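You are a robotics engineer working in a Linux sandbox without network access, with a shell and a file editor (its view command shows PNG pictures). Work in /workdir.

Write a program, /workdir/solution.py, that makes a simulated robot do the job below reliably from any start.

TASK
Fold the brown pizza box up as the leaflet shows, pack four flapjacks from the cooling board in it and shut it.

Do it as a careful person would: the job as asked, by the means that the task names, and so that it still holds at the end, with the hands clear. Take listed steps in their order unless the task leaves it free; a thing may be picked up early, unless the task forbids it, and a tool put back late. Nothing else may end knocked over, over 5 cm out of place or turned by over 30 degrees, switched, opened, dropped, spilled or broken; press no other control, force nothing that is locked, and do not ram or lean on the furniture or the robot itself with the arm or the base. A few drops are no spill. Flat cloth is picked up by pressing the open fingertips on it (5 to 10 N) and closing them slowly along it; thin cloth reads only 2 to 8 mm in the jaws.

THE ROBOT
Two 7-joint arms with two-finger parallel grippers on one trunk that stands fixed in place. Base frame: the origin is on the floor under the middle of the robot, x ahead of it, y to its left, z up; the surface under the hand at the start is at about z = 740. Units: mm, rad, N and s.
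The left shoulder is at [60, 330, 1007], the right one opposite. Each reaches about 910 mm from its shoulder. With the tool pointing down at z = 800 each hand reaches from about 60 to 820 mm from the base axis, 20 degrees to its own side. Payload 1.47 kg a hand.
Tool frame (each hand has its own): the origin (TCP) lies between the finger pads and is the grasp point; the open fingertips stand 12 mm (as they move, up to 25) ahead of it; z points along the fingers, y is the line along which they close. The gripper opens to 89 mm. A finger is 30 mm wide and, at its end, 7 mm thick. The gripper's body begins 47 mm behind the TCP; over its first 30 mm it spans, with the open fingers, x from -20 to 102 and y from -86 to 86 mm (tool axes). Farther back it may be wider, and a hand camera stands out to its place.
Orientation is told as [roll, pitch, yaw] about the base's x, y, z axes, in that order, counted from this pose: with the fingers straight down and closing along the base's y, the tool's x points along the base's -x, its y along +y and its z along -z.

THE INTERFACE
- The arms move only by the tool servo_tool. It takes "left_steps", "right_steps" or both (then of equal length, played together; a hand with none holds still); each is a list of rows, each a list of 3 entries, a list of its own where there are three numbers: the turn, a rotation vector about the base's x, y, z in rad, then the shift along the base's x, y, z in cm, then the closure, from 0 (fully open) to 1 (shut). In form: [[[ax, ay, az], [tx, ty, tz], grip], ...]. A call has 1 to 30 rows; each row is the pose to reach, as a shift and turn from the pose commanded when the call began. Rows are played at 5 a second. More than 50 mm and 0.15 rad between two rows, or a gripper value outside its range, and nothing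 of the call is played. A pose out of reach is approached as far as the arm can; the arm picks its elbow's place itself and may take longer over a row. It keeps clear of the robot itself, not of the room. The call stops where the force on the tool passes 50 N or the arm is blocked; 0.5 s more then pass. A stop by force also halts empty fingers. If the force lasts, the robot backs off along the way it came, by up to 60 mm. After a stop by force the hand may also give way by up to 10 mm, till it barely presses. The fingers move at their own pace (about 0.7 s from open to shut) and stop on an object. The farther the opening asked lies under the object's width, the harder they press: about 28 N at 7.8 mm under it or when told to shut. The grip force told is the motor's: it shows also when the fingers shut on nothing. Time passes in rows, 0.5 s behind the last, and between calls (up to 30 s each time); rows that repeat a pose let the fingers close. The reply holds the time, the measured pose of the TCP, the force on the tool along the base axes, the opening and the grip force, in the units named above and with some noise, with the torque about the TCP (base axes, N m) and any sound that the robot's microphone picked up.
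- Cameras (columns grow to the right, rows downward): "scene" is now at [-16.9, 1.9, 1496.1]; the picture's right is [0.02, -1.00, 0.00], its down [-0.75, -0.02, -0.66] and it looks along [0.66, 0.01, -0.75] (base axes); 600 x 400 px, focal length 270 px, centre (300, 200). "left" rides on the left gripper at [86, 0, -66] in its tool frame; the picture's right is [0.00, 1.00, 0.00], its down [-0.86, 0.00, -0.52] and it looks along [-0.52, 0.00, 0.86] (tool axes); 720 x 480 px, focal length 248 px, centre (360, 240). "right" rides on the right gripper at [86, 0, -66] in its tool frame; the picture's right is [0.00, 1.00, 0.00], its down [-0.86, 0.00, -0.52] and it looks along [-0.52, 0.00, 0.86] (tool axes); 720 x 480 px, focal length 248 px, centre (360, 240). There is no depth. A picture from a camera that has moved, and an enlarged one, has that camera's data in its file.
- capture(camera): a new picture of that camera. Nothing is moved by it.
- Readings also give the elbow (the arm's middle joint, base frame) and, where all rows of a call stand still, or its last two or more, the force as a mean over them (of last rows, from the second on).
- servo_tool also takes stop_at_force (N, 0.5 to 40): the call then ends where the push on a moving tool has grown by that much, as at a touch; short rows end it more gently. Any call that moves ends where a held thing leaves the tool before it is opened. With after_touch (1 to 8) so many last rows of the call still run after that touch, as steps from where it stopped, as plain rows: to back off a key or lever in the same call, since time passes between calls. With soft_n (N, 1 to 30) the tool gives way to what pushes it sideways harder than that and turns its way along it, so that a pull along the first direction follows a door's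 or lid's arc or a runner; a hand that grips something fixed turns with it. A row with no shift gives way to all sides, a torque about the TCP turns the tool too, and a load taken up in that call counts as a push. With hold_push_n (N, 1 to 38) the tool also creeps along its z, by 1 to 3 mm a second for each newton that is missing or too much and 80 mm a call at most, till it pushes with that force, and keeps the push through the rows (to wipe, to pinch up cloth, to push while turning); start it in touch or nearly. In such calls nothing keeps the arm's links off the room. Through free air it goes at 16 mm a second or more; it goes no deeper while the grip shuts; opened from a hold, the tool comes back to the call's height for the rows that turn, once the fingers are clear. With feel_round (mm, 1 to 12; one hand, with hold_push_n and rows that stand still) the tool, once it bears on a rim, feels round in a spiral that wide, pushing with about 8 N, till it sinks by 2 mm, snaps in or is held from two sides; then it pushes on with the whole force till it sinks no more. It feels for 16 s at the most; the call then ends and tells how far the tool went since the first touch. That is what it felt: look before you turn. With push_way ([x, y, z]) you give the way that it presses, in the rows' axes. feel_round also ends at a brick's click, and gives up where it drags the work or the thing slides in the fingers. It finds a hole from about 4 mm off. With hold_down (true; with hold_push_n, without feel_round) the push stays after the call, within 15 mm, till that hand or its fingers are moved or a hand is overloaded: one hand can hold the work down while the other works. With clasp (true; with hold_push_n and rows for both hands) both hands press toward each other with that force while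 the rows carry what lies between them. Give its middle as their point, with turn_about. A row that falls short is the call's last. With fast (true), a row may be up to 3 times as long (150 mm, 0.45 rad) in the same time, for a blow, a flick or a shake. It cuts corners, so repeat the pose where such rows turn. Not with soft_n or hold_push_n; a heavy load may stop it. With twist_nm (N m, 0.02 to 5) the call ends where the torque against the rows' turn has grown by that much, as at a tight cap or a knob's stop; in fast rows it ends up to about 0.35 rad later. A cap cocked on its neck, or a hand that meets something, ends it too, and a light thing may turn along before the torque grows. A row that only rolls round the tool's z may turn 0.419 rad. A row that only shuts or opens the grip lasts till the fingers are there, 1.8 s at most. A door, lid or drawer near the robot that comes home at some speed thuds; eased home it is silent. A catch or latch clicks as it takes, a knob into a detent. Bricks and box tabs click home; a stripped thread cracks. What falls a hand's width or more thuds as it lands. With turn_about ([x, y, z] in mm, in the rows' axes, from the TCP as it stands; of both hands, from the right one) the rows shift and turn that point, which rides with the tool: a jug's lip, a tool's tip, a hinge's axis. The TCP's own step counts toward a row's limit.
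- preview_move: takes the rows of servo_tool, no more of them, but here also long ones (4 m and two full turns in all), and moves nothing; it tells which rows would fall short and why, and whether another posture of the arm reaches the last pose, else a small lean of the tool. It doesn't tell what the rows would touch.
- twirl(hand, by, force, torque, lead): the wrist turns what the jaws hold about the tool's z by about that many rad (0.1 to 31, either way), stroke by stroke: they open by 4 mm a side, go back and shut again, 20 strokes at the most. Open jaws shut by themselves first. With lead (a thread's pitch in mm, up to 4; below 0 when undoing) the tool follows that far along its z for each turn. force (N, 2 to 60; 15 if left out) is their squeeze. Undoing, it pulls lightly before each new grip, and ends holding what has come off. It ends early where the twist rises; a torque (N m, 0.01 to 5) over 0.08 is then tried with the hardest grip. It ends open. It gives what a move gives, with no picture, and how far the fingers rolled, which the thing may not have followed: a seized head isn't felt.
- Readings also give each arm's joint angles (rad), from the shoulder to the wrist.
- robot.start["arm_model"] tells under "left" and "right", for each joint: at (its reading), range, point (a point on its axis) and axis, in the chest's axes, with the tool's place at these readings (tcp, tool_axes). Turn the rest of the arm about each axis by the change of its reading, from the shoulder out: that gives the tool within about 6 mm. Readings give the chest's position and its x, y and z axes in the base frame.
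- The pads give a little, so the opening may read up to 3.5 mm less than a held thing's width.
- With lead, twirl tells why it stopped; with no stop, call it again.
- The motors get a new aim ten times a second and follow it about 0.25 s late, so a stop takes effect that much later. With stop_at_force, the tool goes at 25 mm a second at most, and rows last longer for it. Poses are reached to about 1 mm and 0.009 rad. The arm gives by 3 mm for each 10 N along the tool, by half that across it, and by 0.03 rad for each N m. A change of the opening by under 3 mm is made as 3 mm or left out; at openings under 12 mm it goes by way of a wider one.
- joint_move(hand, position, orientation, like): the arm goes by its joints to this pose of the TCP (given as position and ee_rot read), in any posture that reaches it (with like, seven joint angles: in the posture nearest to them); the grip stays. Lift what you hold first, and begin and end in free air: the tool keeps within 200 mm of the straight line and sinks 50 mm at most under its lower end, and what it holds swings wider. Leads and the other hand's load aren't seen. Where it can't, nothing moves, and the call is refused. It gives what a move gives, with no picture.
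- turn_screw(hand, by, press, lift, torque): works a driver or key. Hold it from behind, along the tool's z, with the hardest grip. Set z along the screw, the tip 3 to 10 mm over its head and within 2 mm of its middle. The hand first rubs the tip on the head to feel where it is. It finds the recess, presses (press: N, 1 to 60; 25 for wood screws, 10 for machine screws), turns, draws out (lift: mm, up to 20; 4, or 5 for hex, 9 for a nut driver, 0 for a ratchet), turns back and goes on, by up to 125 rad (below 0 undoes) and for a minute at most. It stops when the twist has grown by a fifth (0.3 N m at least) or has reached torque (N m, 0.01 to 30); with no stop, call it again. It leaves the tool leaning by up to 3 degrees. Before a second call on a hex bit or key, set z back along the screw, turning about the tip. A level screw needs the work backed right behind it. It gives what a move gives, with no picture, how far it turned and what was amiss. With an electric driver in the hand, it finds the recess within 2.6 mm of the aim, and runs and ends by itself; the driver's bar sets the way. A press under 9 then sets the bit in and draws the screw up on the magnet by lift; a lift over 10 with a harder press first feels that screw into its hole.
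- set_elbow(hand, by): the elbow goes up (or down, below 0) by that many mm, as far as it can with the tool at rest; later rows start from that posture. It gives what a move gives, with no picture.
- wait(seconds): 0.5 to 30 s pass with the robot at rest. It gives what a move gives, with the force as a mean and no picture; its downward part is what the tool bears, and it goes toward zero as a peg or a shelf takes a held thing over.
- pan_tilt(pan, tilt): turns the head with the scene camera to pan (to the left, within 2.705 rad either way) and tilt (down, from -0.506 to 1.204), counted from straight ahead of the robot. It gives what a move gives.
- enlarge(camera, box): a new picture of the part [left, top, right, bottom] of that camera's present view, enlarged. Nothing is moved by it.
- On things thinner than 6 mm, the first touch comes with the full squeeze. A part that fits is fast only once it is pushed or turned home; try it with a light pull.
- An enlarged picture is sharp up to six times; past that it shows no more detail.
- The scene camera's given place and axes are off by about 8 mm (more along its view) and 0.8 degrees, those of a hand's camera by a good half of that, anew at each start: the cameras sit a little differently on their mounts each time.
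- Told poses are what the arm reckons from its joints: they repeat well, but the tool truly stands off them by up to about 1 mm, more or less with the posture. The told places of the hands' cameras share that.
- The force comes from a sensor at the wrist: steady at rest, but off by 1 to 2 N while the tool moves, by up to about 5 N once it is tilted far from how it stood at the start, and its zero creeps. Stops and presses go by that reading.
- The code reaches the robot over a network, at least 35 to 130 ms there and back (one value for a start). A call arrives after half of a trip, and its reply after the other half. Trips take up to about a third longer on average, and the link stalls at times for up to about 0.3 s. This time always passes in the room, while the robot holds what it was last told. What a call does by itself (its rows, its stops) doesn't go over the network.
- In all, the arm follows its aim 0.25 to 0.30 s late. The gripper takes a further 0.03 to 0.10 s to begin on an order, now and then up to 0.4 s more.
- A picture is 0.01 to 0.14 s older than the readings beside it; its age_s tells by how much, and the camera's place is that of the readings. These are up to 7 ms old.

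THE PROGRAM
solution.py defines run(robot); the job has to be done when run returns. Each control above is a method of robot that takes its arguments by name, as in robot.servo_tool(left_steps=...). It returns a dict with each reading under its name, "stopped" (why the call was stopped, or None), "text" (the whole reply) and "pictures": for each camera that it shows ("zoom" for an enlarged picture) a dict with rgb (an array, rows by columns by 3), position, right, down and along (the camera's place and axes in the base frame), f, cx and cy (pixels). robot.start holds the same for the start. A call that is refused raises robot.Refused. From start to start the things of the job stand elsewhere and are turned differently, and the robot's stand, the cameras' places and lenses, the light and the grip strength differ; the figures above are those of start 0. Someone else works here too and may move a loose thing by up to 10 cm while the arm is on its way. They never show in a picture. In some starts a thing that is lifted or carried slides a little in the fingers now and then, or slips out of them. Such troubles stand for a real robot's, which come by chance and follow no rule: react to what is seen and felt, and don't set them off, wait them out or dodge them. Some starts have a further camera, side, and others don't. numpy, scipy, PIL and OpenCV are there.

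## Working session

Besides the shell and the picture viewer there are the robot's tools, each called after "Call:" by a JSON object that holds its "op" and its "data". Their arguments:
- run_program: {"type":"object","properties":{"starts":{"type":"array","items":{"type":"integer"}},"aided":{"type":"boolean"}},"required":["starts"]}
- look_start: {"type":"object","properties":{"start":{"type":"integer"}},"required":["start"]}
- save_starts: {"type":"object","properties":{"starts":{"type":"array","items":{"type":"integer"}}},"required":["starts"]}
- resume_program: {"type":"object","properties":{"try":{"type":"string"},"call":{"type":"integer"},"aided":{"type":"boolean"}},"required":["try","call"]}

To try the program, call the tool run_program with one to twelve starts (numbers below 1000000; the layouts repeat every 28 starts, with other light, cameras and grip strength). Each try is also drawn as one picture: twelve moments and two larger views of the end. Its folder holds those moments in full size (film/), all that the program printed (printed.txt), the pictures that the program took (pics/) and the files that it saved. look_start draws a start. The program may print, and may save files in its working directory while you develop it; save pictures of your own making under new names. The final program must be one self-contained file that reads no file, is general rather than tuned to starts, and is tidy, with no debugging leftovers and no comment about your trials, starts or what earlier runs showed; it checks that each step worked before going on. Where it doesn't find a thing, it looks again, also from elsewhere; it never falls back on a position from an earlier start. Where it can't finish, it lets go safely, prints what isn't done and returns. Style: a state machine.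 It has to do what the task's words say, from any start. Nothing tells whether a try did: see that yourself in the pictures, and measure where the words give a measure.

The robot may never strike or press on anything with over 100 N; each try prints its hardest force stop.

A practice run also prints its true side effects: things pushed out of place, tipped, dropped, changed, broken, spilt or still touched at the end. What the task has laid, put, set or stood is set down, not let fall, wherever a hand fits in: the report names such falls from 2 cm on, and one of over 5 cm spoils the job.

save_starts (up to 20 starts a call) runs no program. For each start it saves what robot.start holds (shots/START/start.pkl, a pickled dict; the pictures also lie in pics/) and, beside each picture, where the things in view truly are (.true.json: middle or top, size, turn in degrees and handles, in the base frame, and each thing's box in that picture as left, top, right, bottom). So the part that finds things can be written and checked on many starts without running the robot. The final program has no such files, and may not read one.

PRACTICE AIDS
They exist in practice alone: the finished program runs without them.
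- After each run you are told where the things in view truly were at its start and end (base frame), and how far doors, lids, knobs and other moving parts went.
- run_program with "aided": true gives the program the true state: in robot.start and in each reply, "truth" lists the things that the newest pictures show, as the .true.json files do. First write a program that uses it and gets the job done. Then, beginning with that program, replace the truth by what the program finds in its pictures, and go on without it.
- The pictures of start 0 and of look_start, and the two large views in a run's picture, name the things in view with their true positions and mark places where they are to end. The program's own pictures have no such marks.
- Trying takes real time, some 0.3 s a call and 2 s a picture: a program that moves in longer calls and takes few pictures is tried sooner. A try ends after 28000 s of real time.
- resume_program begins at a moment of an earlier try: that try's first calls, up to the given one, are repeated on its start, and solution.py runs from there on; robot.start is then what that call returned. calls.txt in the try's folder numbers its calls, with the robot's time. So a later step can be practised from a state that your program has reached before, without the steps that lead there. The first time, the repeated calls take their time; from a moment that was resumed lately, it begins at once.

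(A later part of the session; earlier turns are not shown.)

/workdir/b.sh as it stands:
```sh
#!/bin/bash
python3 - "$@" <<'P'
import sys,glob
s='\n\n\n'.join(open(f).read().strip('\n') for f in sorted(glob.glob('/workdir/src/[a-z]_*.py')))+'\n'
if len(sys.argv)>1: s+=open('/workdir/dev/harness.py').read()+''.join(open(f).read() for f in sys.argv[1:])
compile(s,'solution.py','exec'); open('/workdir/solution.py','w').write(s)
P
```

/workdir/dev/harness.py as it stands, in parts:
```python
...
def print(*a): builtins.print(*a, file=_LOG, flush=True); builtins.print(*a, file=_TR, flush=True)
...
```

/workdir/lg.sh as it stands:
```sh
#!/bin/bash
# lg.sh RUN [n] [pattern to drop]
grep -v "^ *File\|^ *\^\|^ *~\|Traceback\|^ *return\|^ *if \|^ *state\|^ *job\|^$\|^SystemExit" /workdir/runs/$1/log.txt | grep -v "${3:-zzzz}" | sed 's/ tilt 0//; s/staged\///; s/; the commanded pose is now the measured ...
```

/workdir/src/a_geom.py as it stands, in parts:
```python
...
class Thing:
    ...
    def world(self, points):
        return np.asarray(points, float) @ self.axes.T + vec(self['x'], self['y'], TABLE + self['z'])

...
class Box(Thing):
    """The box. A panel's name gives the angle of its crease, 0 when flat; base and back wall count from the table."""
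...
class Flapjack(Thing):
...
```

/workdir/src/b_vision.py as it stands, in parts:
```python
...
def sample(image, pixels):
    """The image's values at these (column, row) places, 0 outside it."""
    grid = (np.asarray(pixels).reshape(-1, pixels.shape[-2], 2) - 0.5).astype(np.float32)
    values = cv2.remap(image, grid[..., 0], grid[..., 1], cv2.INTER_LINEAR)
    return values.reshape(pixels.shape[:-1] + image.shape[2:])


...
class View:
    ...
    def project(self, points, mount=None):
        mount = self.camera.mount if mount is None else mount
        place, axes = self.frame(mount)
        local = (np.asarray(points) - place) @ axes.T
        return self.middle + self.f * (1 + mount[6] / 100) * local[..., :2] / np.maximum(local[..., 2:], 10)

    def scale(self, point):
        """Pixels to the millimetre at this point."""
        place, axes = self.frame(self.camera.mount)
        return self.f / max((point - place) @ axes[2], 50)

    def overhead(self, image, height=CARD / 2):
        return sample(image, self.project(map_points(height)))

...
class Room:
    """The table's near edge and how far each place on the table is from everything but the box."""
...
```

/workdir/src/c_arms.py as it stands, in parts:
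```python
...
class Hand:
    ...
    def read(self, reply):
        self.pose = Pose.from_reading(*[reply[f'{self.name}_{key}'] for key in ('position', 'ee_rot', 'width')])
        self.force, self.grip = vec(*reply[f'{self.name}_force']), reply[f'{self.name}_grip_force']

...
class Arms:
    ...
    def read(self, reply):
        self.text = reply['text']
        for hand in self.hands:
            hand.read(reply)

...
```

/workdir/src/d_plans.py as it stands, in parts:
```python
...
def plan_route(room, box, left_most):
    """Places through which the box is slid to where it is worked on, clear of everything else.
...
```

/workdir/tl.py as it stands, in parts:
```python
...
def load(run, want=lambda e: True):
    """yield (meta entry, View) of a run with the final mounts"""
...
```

View /tmp/m.png

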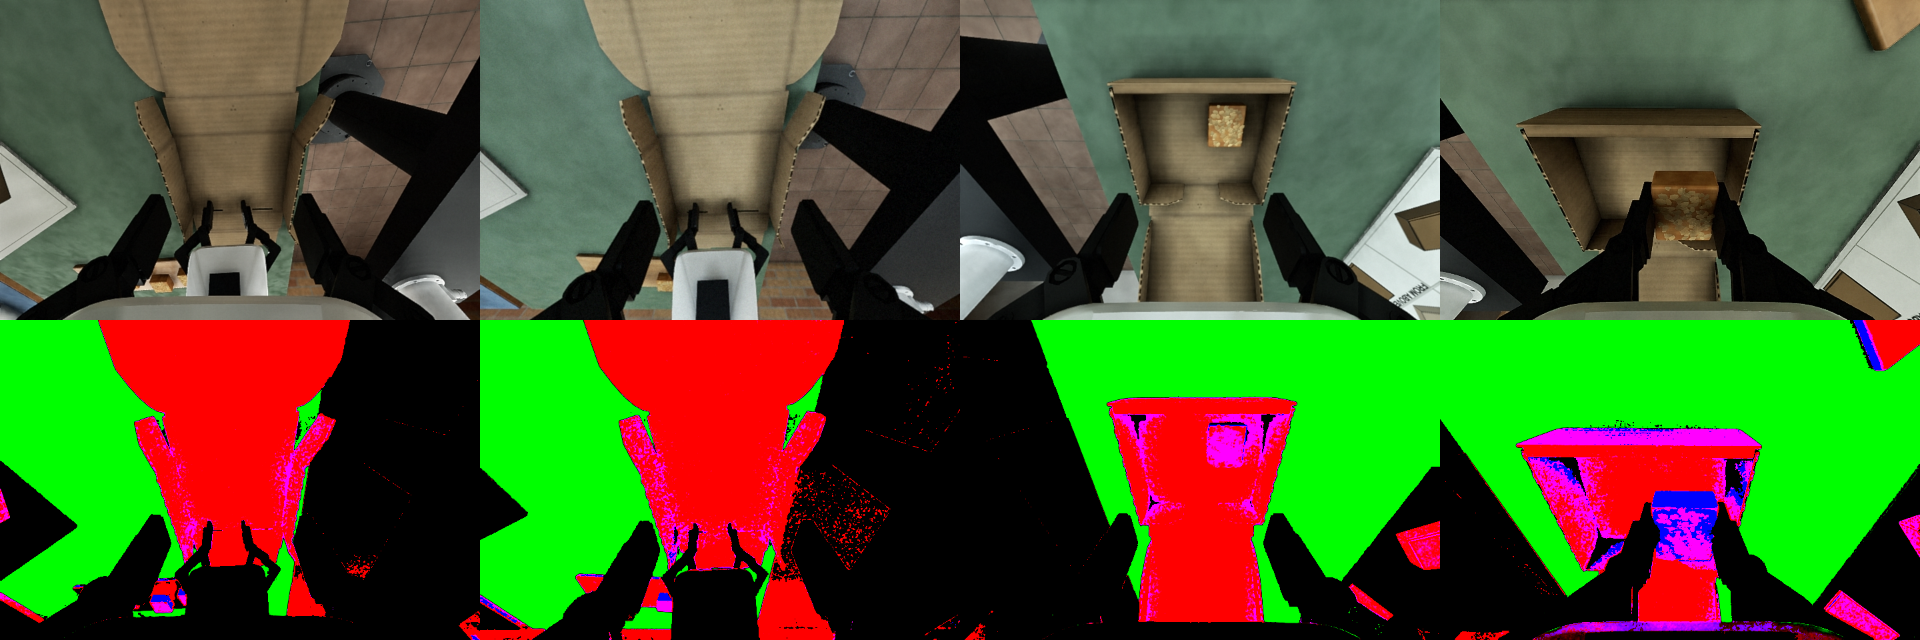

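```bash
cd /workdir && cat > ev2.py <<'P'
exec(open('tl.py').read())
ims=[]
def speck(v):
    g=np.log(v.darkest+10)
    d=abs(g-cv2.GaussianBlur(g,(0,0),2.0))
    return cv2.medianBlur(np.clip(cv2.blur(d,(3,3))*2000,0,255).astype(np.uint8),11)
for a in sys.argv[1:]:
    run,n=a.split('/')
    for e,v in load(run,lambda e:e['n']==int(n)):
        s=speck(v)
        ims.append(np.vstack([cv2.resize(v.rgb,(480,320)),cv2.resize(np.dstack([s,s,s]),(480,320))]))
        for t in e['truth']:
            if t['name']=='flapjack':
                j=Flapjack(x=t['centre'][0],y=t['centre'][1],z=t['centre'][2]-749,yaw=t['yaw'])
                top=sample(s.astype(np.float32),v.project(j.world([[(u,w,18) for u in range(-20,21,4)] for w in range(-15,16,3)])))
                print(a,t['centre'],np.percentile(top,[10,50,90]), 'scale %.2f'%v.scale(j.world((0,0,18))))
        print('  card',np.percentile(s[v.evidence>.5],[50,75,90]))
Image.fromarray(np.hstack(ims)).save('/tmp/m.png')
P
python3 ev2.py 066_start0/433 066_start0/466 066_start8/327 066_start8/325
```

```text
066_start0/433 [552.0, -23.0, 752.0] [ 83.1 111.6 150.5] scale 1.26
066_start0/433 [485.0, 264.0, 759.0] [0. 0. 0.] scale 4.95
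066_start0/433 [639.0, 262.0, 759.0] [0. 0. 0.] scale 4.95
066_start0/433 [563.0, 287.0, 759.0] [0. 0. 0.] scale 4.95
  card [ 29.  68. 152.]
066_start0/466 [560.0, -271.0, 752.0] [0.  4.  4.1] scale 0.54
066_start0/466 [485.0, 264.0, 759.0] [ 53.5  83.2 134.3] scale 1.47
066_start0/466 [639.0, 262.0, 759.0] [ 80.2 113.1 154.3] scale 1.40
066_start0/466 [563.0, 287.0, 759.0] [ 65.2 108.2 153.9] scale 1.54
  card [ 21.  64. 124.]
066_start8/327 [540.0, -279.0, 752.0] [ 29.   33.8 255. ] scale 0.61
066_start8/327 [594.0, 255.0, 759.0] [ 66.  102.7 150. ] scale 1.52
066_start8/327 [634.0, 185.0, 759.0] [ 81.2 124.3 162.9] scale 1.38
066_start8/327 [521.0, 289.0, 759.0] [ 57.   96.1 135.2] scale 1.45
  card [ 25.  77. 144.]
066_start8/325 [540.0, -279.0, 752.0] [122.7 173.4 239.7] scale 0.79
066_start8/325 [594.0, 255.0, 759.0] [120.8 160.3 223.8] scale 0.77
066_start8/325 [634.0, 185.0, 759.0] [129.5 157.3 245. ] scale 0.75
066_start8/325 [521.0, 289.0, 759.0] [130.1 156.8 205.1] scale 0.81
  card [ 66. 147. 239.]
```

View /tmp/m.png

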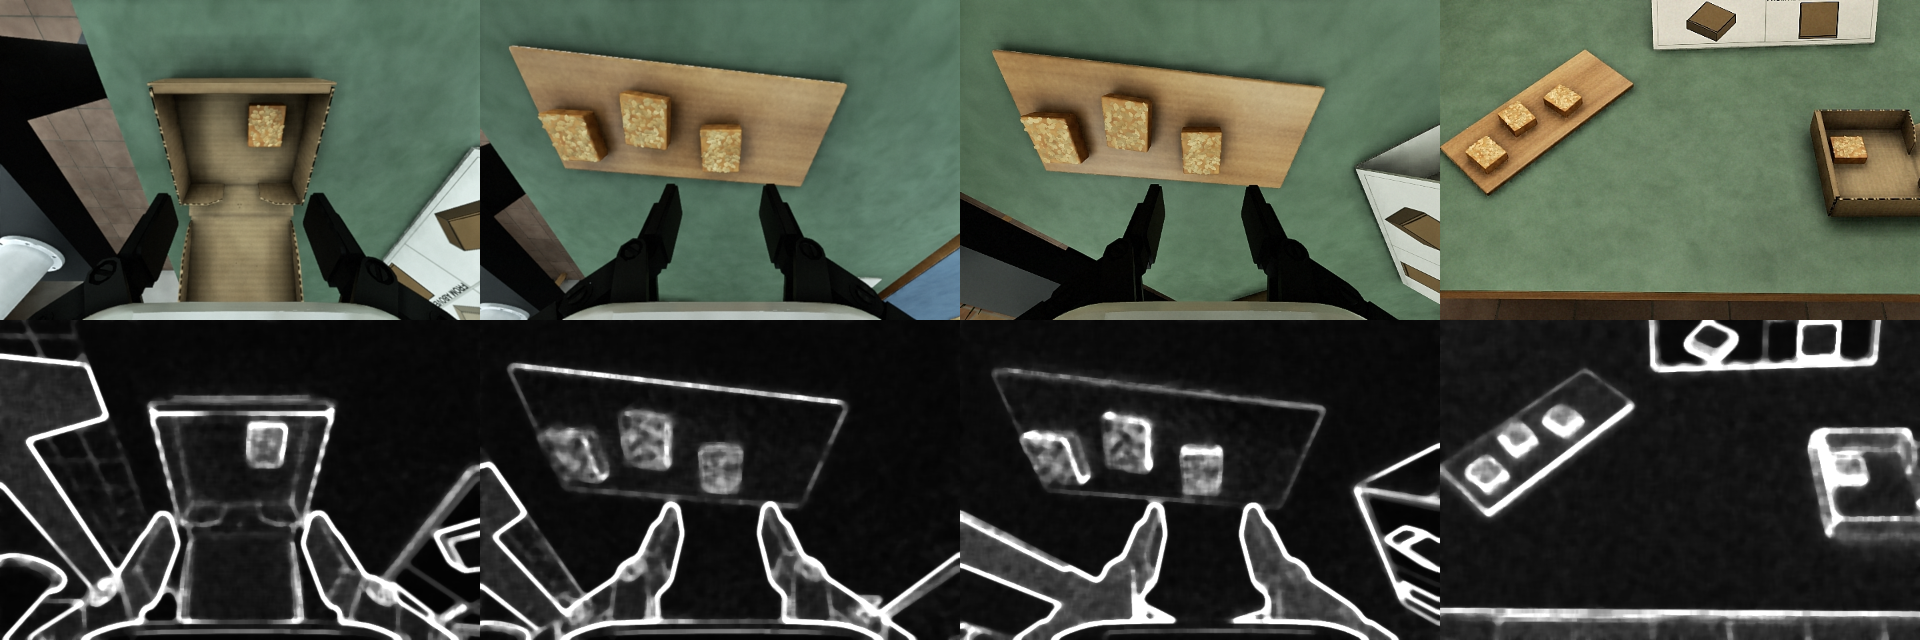

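```bash
cd /workdir && W=120 ./lg.sh 066_start0 400 | sed -n 2,75p; python3 - <<'P'
import json
for r in ('066_start0','066_start8'):
    m=json.load(open(f'runs/{r}/meta.json'))
    print([(e['n'],e['where'][-2],[t['now'] for t in e['truth'] if t['name'].endswith('back wall')]) for e in m if e['state'] in('pack','recover','align') and e['n']>270])
P
```

```text
== align 25 t=44
#28 t=49 slide:locate (599 -243 6.2) err (-0.4 0.3 0.2)
#35 t=58   leg to 12 [ 92 218]/[ 87 204] (558 -241 10.4) err (0.4 0.5 0.4)
#38 t=60 slide:locate (557 -242 10.6) err (0.3 0.4 -0.4)
#41 t=63 slide:locate (557 -242 10.6) err (0.4 0.4 -0.4)
#48 t=70   leg to 16 [ 89 210]/[ 86 198] (533 -241 14.6) err (0.8 -0.5 -0.4)
#51 t=72   leg to 40 [ 74 180]/[ 66 182] (534 -240 34.6) err (0.6 -0.6 0.6)
#54 t=74 slide:locate (533 -239 34.9) err (-0.3 0.1 -0.1)
#57 t=78 slide:locate (532 -238 34.9) err (-1.0 0.6 -0.1)
#64 t=85   leg to 41 [100 200]/[134 180] (530 -240 37.3) err (-0.8 1.5 0.3)
#67 t=87   leg to 64 [ 65 191]/[ 78 157] (537 -245 52.4) err (-0.8 0.0 0.4)
#70 t=89 slide:locate (537 -245 52.7) err (-0.7 -0.2 -0.3)
#73 t=92 slide:locate (537 -245 52.7) err (-0.9 -0.0 -0.3)
#80 t=99   leg to 58 [107 192]/[122 126] (532 -242 54.6) err (-0.9 0.2 -0.4)
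#83 t=102 slide:locate (532 -242 54.8) err (-0.1 0.4 -0.2)
#86 t=105 slide:locate (532 -242 54.8) err (-0.2 0.3 -0.2)
#93 t=112   leg to 55 [106 185]/[112 132] (529 -242 54.6) err (-0.7 -0.7 -0.4)
#96 t=114   leg to 79 [ 98 198]/[107 128] (536 -243 67.3) err (-0.5 0.0 0.3)
#99 t=117 slide:locate (535 -242 67.4) err (0.0 -0.5 0.4)
#102 t=119 slide:locate (535 -243 67.4) err (0.3 -0.8 0.4)
#109 t=127   leg to 67 [ 96 237]/[103 168] (530 -240 67.4) err (-0.8 -0.4 0.4)
#112 t=128   leg to 91 [100 208]/[101 143] (533 -240 80.2) err (-0.5 -0.2 0.2)
#115 t=130 slide:locate (533 -240 80.4) err (-0.8 -0.0 0.4)
#118 t=133 slide:locate (533 -240 80.3) err (-0.7 0.5 0.3)
#125 t=140   leg to 80 [ 84 199]/[ 93 168] (529 -240 80.4) err (-0.6 -0.5 0.4)
#128 t=142   leg to 104 [ 94 151]/[ 93 199] (527 -241 95.6) err (-0.6 0.7 -0.4)
#131 t=144 slide:locate (527 -242 95.9) err (0.1 -0.1 -0.1)
#134 t=147 slide:locate (527 -242 95.8) err (0.4 -0.2 -0.2)
#141 t=155   leg to 101 [ 81 191]/[ 83 207] (530 -241 100.3) err (0.8 0.3 -0.7)
#144 t=157   leg to 124 [ 90 184]/[ 88 163] (533 -225 118.7) err (-0.3 0.3 -0.3)
#147 t=159 slide:locate (533 -224 118.9) err (0.6 -0.4 -0.1)
#150 t=162 slide:locate (533 -224 118.9) err (0.8 0.1 -0.1)
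#157 t=169   leg to 124 [ 70 200]/[ 70 196] (529 -221 122.3) err (0.2 0.6 -0.7)
#160 t=171   leg to 152 [ 71 195]/[ 71 191] (533 -179 145.9) err (-0.5 0.2 -0.1)
#163 t=174 slide:locate (533 -178 146.1) err (-0.3 0.4 0.1)
#166 t=176 slide:locate (533 -178 146.2) err (-0.4 -0.3 0.2)
#173 t=184   leg to 152 [ 67 147]/[ 66 168] (529 -173 150.6) err (-0.2 -0.5 0.6)
#176 t=187   leg to 174 [ 64 160]/[ 67 159] (531 -140 168.0) err (-0.1 -0.1 0.0)
#179 t=188 slide:locate (530 -140 168.1) err (-0.7 -1.1 0.1)
#182 t=191 slide:locate (530 -139 167.9) err (-0.6 -0.3 -0.1)
#189 t=199   leg to 174 [100 167]/[ 69 170] (532 -134 172.2) err (0.5 -0.1 0.2)
#192 t=201   leg to 180 [107 160]/[ 90 173] (536 -104 177.1) err (-0.1 -0.5 0.1)
#195 t=203 slide:locate (535 -103 177.0) err (0.0 0.1 -0.0)
== fold_sides 196 t=204
#200 t=208 hold_down:locate (535 -103 176.9) err (0.2 0.4 -0.1)
#204 t=213 fold_sides:locate (535 -103 176.9) err (-1.0 0.0 -0.1)
#218 t=245 check:measure (535 -103 176.9) err (1.0 1.0 0.9) fside 90/87
#223 t=250 hold_down:locate (532 -97 176.3) err (0.2 -0.4 0.3) fside 90/87
#227 t=256 fold_sides:locate (533 -98 176.1) err (1.1 -0.3 0.1) fside 90/87
#241 t=286 check:measure (533 -98 176.1) err (-3.9 -0.3 -0.9) fside 90/87 nside 93/87
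== fold_ears 242 t=288
#244 t=289 fold_ears:locate (538 -98 177.1) err (0.7 0.1 0.1) fside 90/87 nside 93/87
#254 t=318 check:measure (538 -98 177.1) err (0.7 0.1 0.1) fside 83/80 fbear 91/94 nbear 88/92
#259 t=324 hold_down:locate (534 -93 178.2) err (0.3 -0.1 0.2) fbear 91/94 nbear 88/92 fside 83/80
#263 t=329 fold_ears:locate (535 -93 178.3) err (0.6 0.1 0.3) fbear 91/94 nbear 88/92 fside 83/80
#273 t=357 check:measure (535 -93 178.3) err (-0.4 0.1 0.3) fbear 91/94 nbear 88/92 nfear 74/85 ffear 73/84
== fold_front 274 t=358
#276 t=362 fold_front:locate (535 -93 178.3) err (-0.2 -0.1 0.3) fbear 91/94 nbear 88/92 nfear 74/85 ffear 73/84
#283 t=377 check:measure (535 -93 178.3) err (-1.2 -0.1 0.3) fbear 91/94 nbear 88/92 nfear 74/85 ffear 73/84
   ! 287 fold_front/roll_front stopped in row 18 (left hand): the held thing left the tool
   ! 295 fold_front/latch heard: click, click
#301 t=415 fold_front:locate (536 -91 178.3) err (-0.3 0.4 0.3)
#302 t=415 check:measure (536 -91 178.3) err (-0.3 0.4 0.3) fwall 92/89
== align: 303 t=416
#307 t=420 pinch_front:locate (536 -92 178.3) err (-0.1 -0.5 0.3) fwall 92/89
#313 t=430 drag:locate (525 -60 179.9) err (-0.7 -0.1 -0.1)
== raise_lid 314 t=432
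#322 t=454 check:measure (525 -60 179.9) err (0.3 -0.1 -0.1)
== fold_lid_flaps 328 t=471
#332 t=478 hold_down:locate (525 -60 179.9) err (-0.1 0.2 -0.1) wtop 90/87
#336 t=483 hold_lid:locate (525 -60 180.0) err (0.4 0.5 -0.0) tilt 8 bwall 0/8
#350 t=514 check:measure (525 -60 180.0) err (-1.6 1.5 -0.0) tilt 8 bwall 0/8
#355 t=519 hold_down:locate (526 -58 179.5) err (-0.0 -0.5 -0.5) wtop 90/87
#359 t=525 hold_lid:locate (525 -58 179.6) err (-0.5 1.1 -0.4) tilt 8 bwall 0/8Traceback (most recent call last):
  File "<stdin>", line 4, in <module>
IndexError: list index out of range
```

```bash
cd /workdir && for s in 0 8 3; do echo "## $s"; grep "align/slide" runs/066_start$s/trace.txt | awk '{print}' | grep -v "z\b" | python3 -c "
import sys,re
for l in sys.stdin:
    F=re.findall(r'F \[([^\]]*)\]',l); F=[[float(x) for x in f.split()] for f in F]
    if F[0][2]>5 and F[1][2]>5: print(l.split()[0],*['%.1f/%.1f'%((f[0]**2+f[1]**2)**.5,f[2]) for f in F],end=' | ')
"; echo; done; python3 - <<'P'
import json
for r in ('066_start0','066_start8'):
    m=json.load(open(f'runs/{r}/meta.json'))
    print([(e['n'],e['where'][-2:][0],[t['now'] for t in e['truth'] if t['name'].endswith('back wall')]) for e in m if e['n']>(400 if r[-1]=='0' else 270)])
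P
```

```text
## 0
33 3.1/6.4 1.4/7.6 | 49 3.3/7.5 4.6/9.4 | 62 3.1/6.0 4.2/8.3 | 65 2.8/8.0 3.6/8.0 | 94 4.0/6.6 5.3/10.4 | 110 2.9/7.7 5.3/11.2 | 126 3.2/7.8 6.0/13.5 | 139 2.6/5.6 3.9/9.3 | 142 3.3/6.9 3.5/8.5 | 158 3.1/7.9 3.9/7.7 | 171 2.8/5.7 4.3/9.5 | 174 1.3/7.6 5.3/9.4 | 186 2.3/5.3 2.4/6.7 | 190 2.1/7.7 5.2/8.2 | 
## 8
33 3.3/5.6 3.6/8.5 | 36 1.1/9.4 4.7/8.5 | 49 2.2/6.0 2.4/5.7 | 52 0.8/7.6 5.1/9.6 | 55 0.9/8.6 5.1/10.0 | 
## 3
33 2.0/5.4 4.7/8.4 | 36 3.4/7.2 3.8/8.6 | 110 2.6/5.2 1.9/6.4 | 111 3.4/6.2 2.7/6.7 | 114 2.5/6.3 4.4/10.1 | 
[(409, 'check', []), (415, 'locate', [40.0]), (417, 'loose', []), (418, 'loose', []), (420, 'pick', []), (427, 'locate', [40.0]), (433, 'locate', [40.0]), (439, 'recover', []), (440, 'recover', []), (442, 'recover', [40.0]), (445, 'recover', []), (450, 'locate', []), (451, 'locate', []), (457, 'locate', []), (461, 'locate', [31.4]), (463, 'loose', [31.4]), (464, 'loose', [31.4]), (466, 'pick', [31.4]), (472, 'overview', [31.4])]
[(273, 'check', []), (279, 'locate', [39.9]), (281, 'loose', []), (282, 'loose', []), (284, 'pick', []), (291, 'locate', [39.9]), (300, 'recover', []), (301, 'recover', []), (303, 'recover', [39.9]), (306, 'recover', []), (311, 'locate', []), (312, 'locate', []), (318, 'locate', []), (322, 'locate', [31.3]), (324, 'loose', [31.3]), (325, 'loose', [31.3]), (327, 'pick', [31.3]), (333, 'overview', [31.3])]
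```

```bash
cd /workdir && cat > t6.py <<'P'
exec(open('tl.py').read())
ims=[]
for run,n in (('066_start0',439),('066_start8',300)):
  L=list(load(run,lambda e:e['n'] in (n,n+10,n+11,n+12)))
  e,v=L[0]; b=Box(**L[-1][0]['box']); print(e['cam'],e['kind'],{k:round(x) for k,x in b.values.items()})
  r=Room(v,b); print(r.edge, plan_route(r,b,-60)[-1].values)
  o=np.dstack([v.overhead(v.rgb[...,k].astype(np.float32),0) for k in range(3)]).astype(np.uint8)
  o2=o.copy(); o2[r.distance<0]=(255,0,0)
  ims.append(np.hstack([o[::-1,::-1],o2[::-1,::-1]]))
Image.fromarray(np.vstack(ims)).save('/tmp/m.png')
P
python3 t6.py
```

```text
scene scene {'x': 522, 'y': -48, 'yaw': 181, 'far side': 90, 'far front ear': 90, 'far back ear': 91, 'near side': 90, 'near front ear': 90, 'near back ear': 88, 'front wall': 92, 'wall top': 90, 'inner wall': 90, 'back wall': 39, 'lid': 9, 'far wing': 100, 'near wing': 102, 'flap': 69}
361.5 {'x': np.float64(526.5), 'y': np.float64(-300.0), 'yaw': np.float64(180.0), 'far side': 90, 'far front ear': 90, 'far back ear': 91, 'near side': 90, 'near front ear': 90, 'near back ear': 88, 'front wall': 92, 'wall top': 90, 'inner wall': 90, 'back wall': 39, 'lid': 8.999564172089102, 'far wing': 100, 'near wing': 102, 'flap': 69}
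scene scene {'x': 502, 'y': -51, 'yaw': 180, 'far side': 90, 'far front ear': 90, 'far back ear': 89, 'near side': 90, 'near front ear': 90, 'near back ear': 90, 'front wall': 96, 'wall top': 90, 'inner wall': 90, 'back wall': 39, 'lid': 9, 'far wing': 99, 'near wing': 100, 'flap': 69}
313.5 {'x': np.int64(505), 'y': np.int64(-310), 'yaw': np.float64(180.0), 'far side': 90, 'far front ear': 90, 'far back ear': 89, 'near side': 90, 'near front ear': 90, 'near back ear': 90, 'front wall': 96, 'wall top': 90, 'inner wall': 90, 'back wall': 39, 'lid': 8.667904349688243, 'far wing': 99, 'near wing': 100, 'flap': 69}
```

View /tmp/m.png

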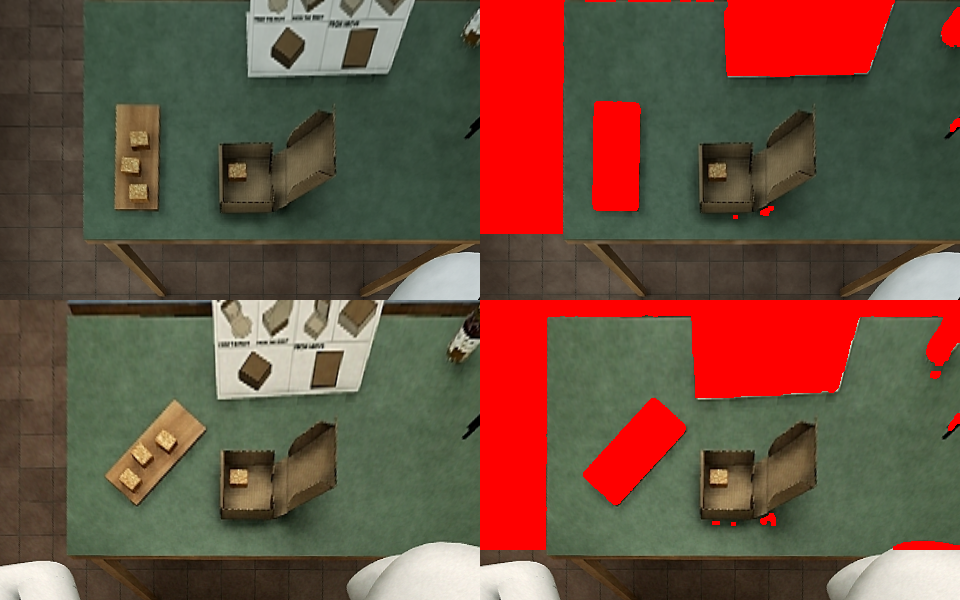

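```bash
cd /workdir && cat ed.py res.sh && sed -n '/def fold_ears/,/return State.FRONT/p' src/e_job.py && cp -r src src_bak2
```

```text
class F:
    def __init__(s,p): s.p='/workdir/'+p; s.s=open(s.p).read()
    def rep(s,a,b):
        assert s.s.count(a)==1,(s.s.count(a),a)
        s.s=s.s.replace(a,b); open(s.p,'w').write(s.s)
    def between(s,a,b,new):
        i=s.s.index(a); j=s.s.index(b,i); s.s=s.s[:i]+new+s.s[j:]; open(s.p,'w').write(s.s)
#!/bin/bash
# res.sh TRY TAG devfiles... : build with the snapshot; prints the call to resume at
t=$1; tag=$2; shift 2
python3 - $t $tag <<'P'
import json,sys
n,b=json.load(open(f'/workdir/runs/{sys.argv[1]}/snaps.json'))[sys.argv[2]]
open('/tmp/snap.py','w').write(f"SNAP = ({sys.argv[2].split(':')[0]!r}, {b!r})\n"); print('resume',sys.argv[1],'call',n)
P
/workdir/b.sh "$@" /tmp/snap.py
    def fold_ears(self):
        for end, sign, peak, hand, holder, spot in (('back', 1, 166, self.right, self.left, (-15, -50)),
                                                    ('front', -1, 152, self.left, self.right, (0, 30))):
            names = {f'{which} {end} ear': side for which, side in SIDES.items() if self.box[f'{which} {end} ear'] < 65}
            if not names:
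                continue
            if hand.holding:
                hand.lift_off(60)
            self.hover(hand, (0, 110 * sign), BACK * sign)
            self.hold_down(holder, spot, 50, 30, lean=25 - 5 * sign)
            self.locate(hand)
            for side in names.values():
                self.fold_ear(hand, side, sign, peak)
            self.assume(88, *names)
            self.assume(83, 'far side', 'near side')
            self.hover(hand, (0, 80 * sign), BACK * sign)
            self.check(hand, 65, *names)
        return State.FRONT
```

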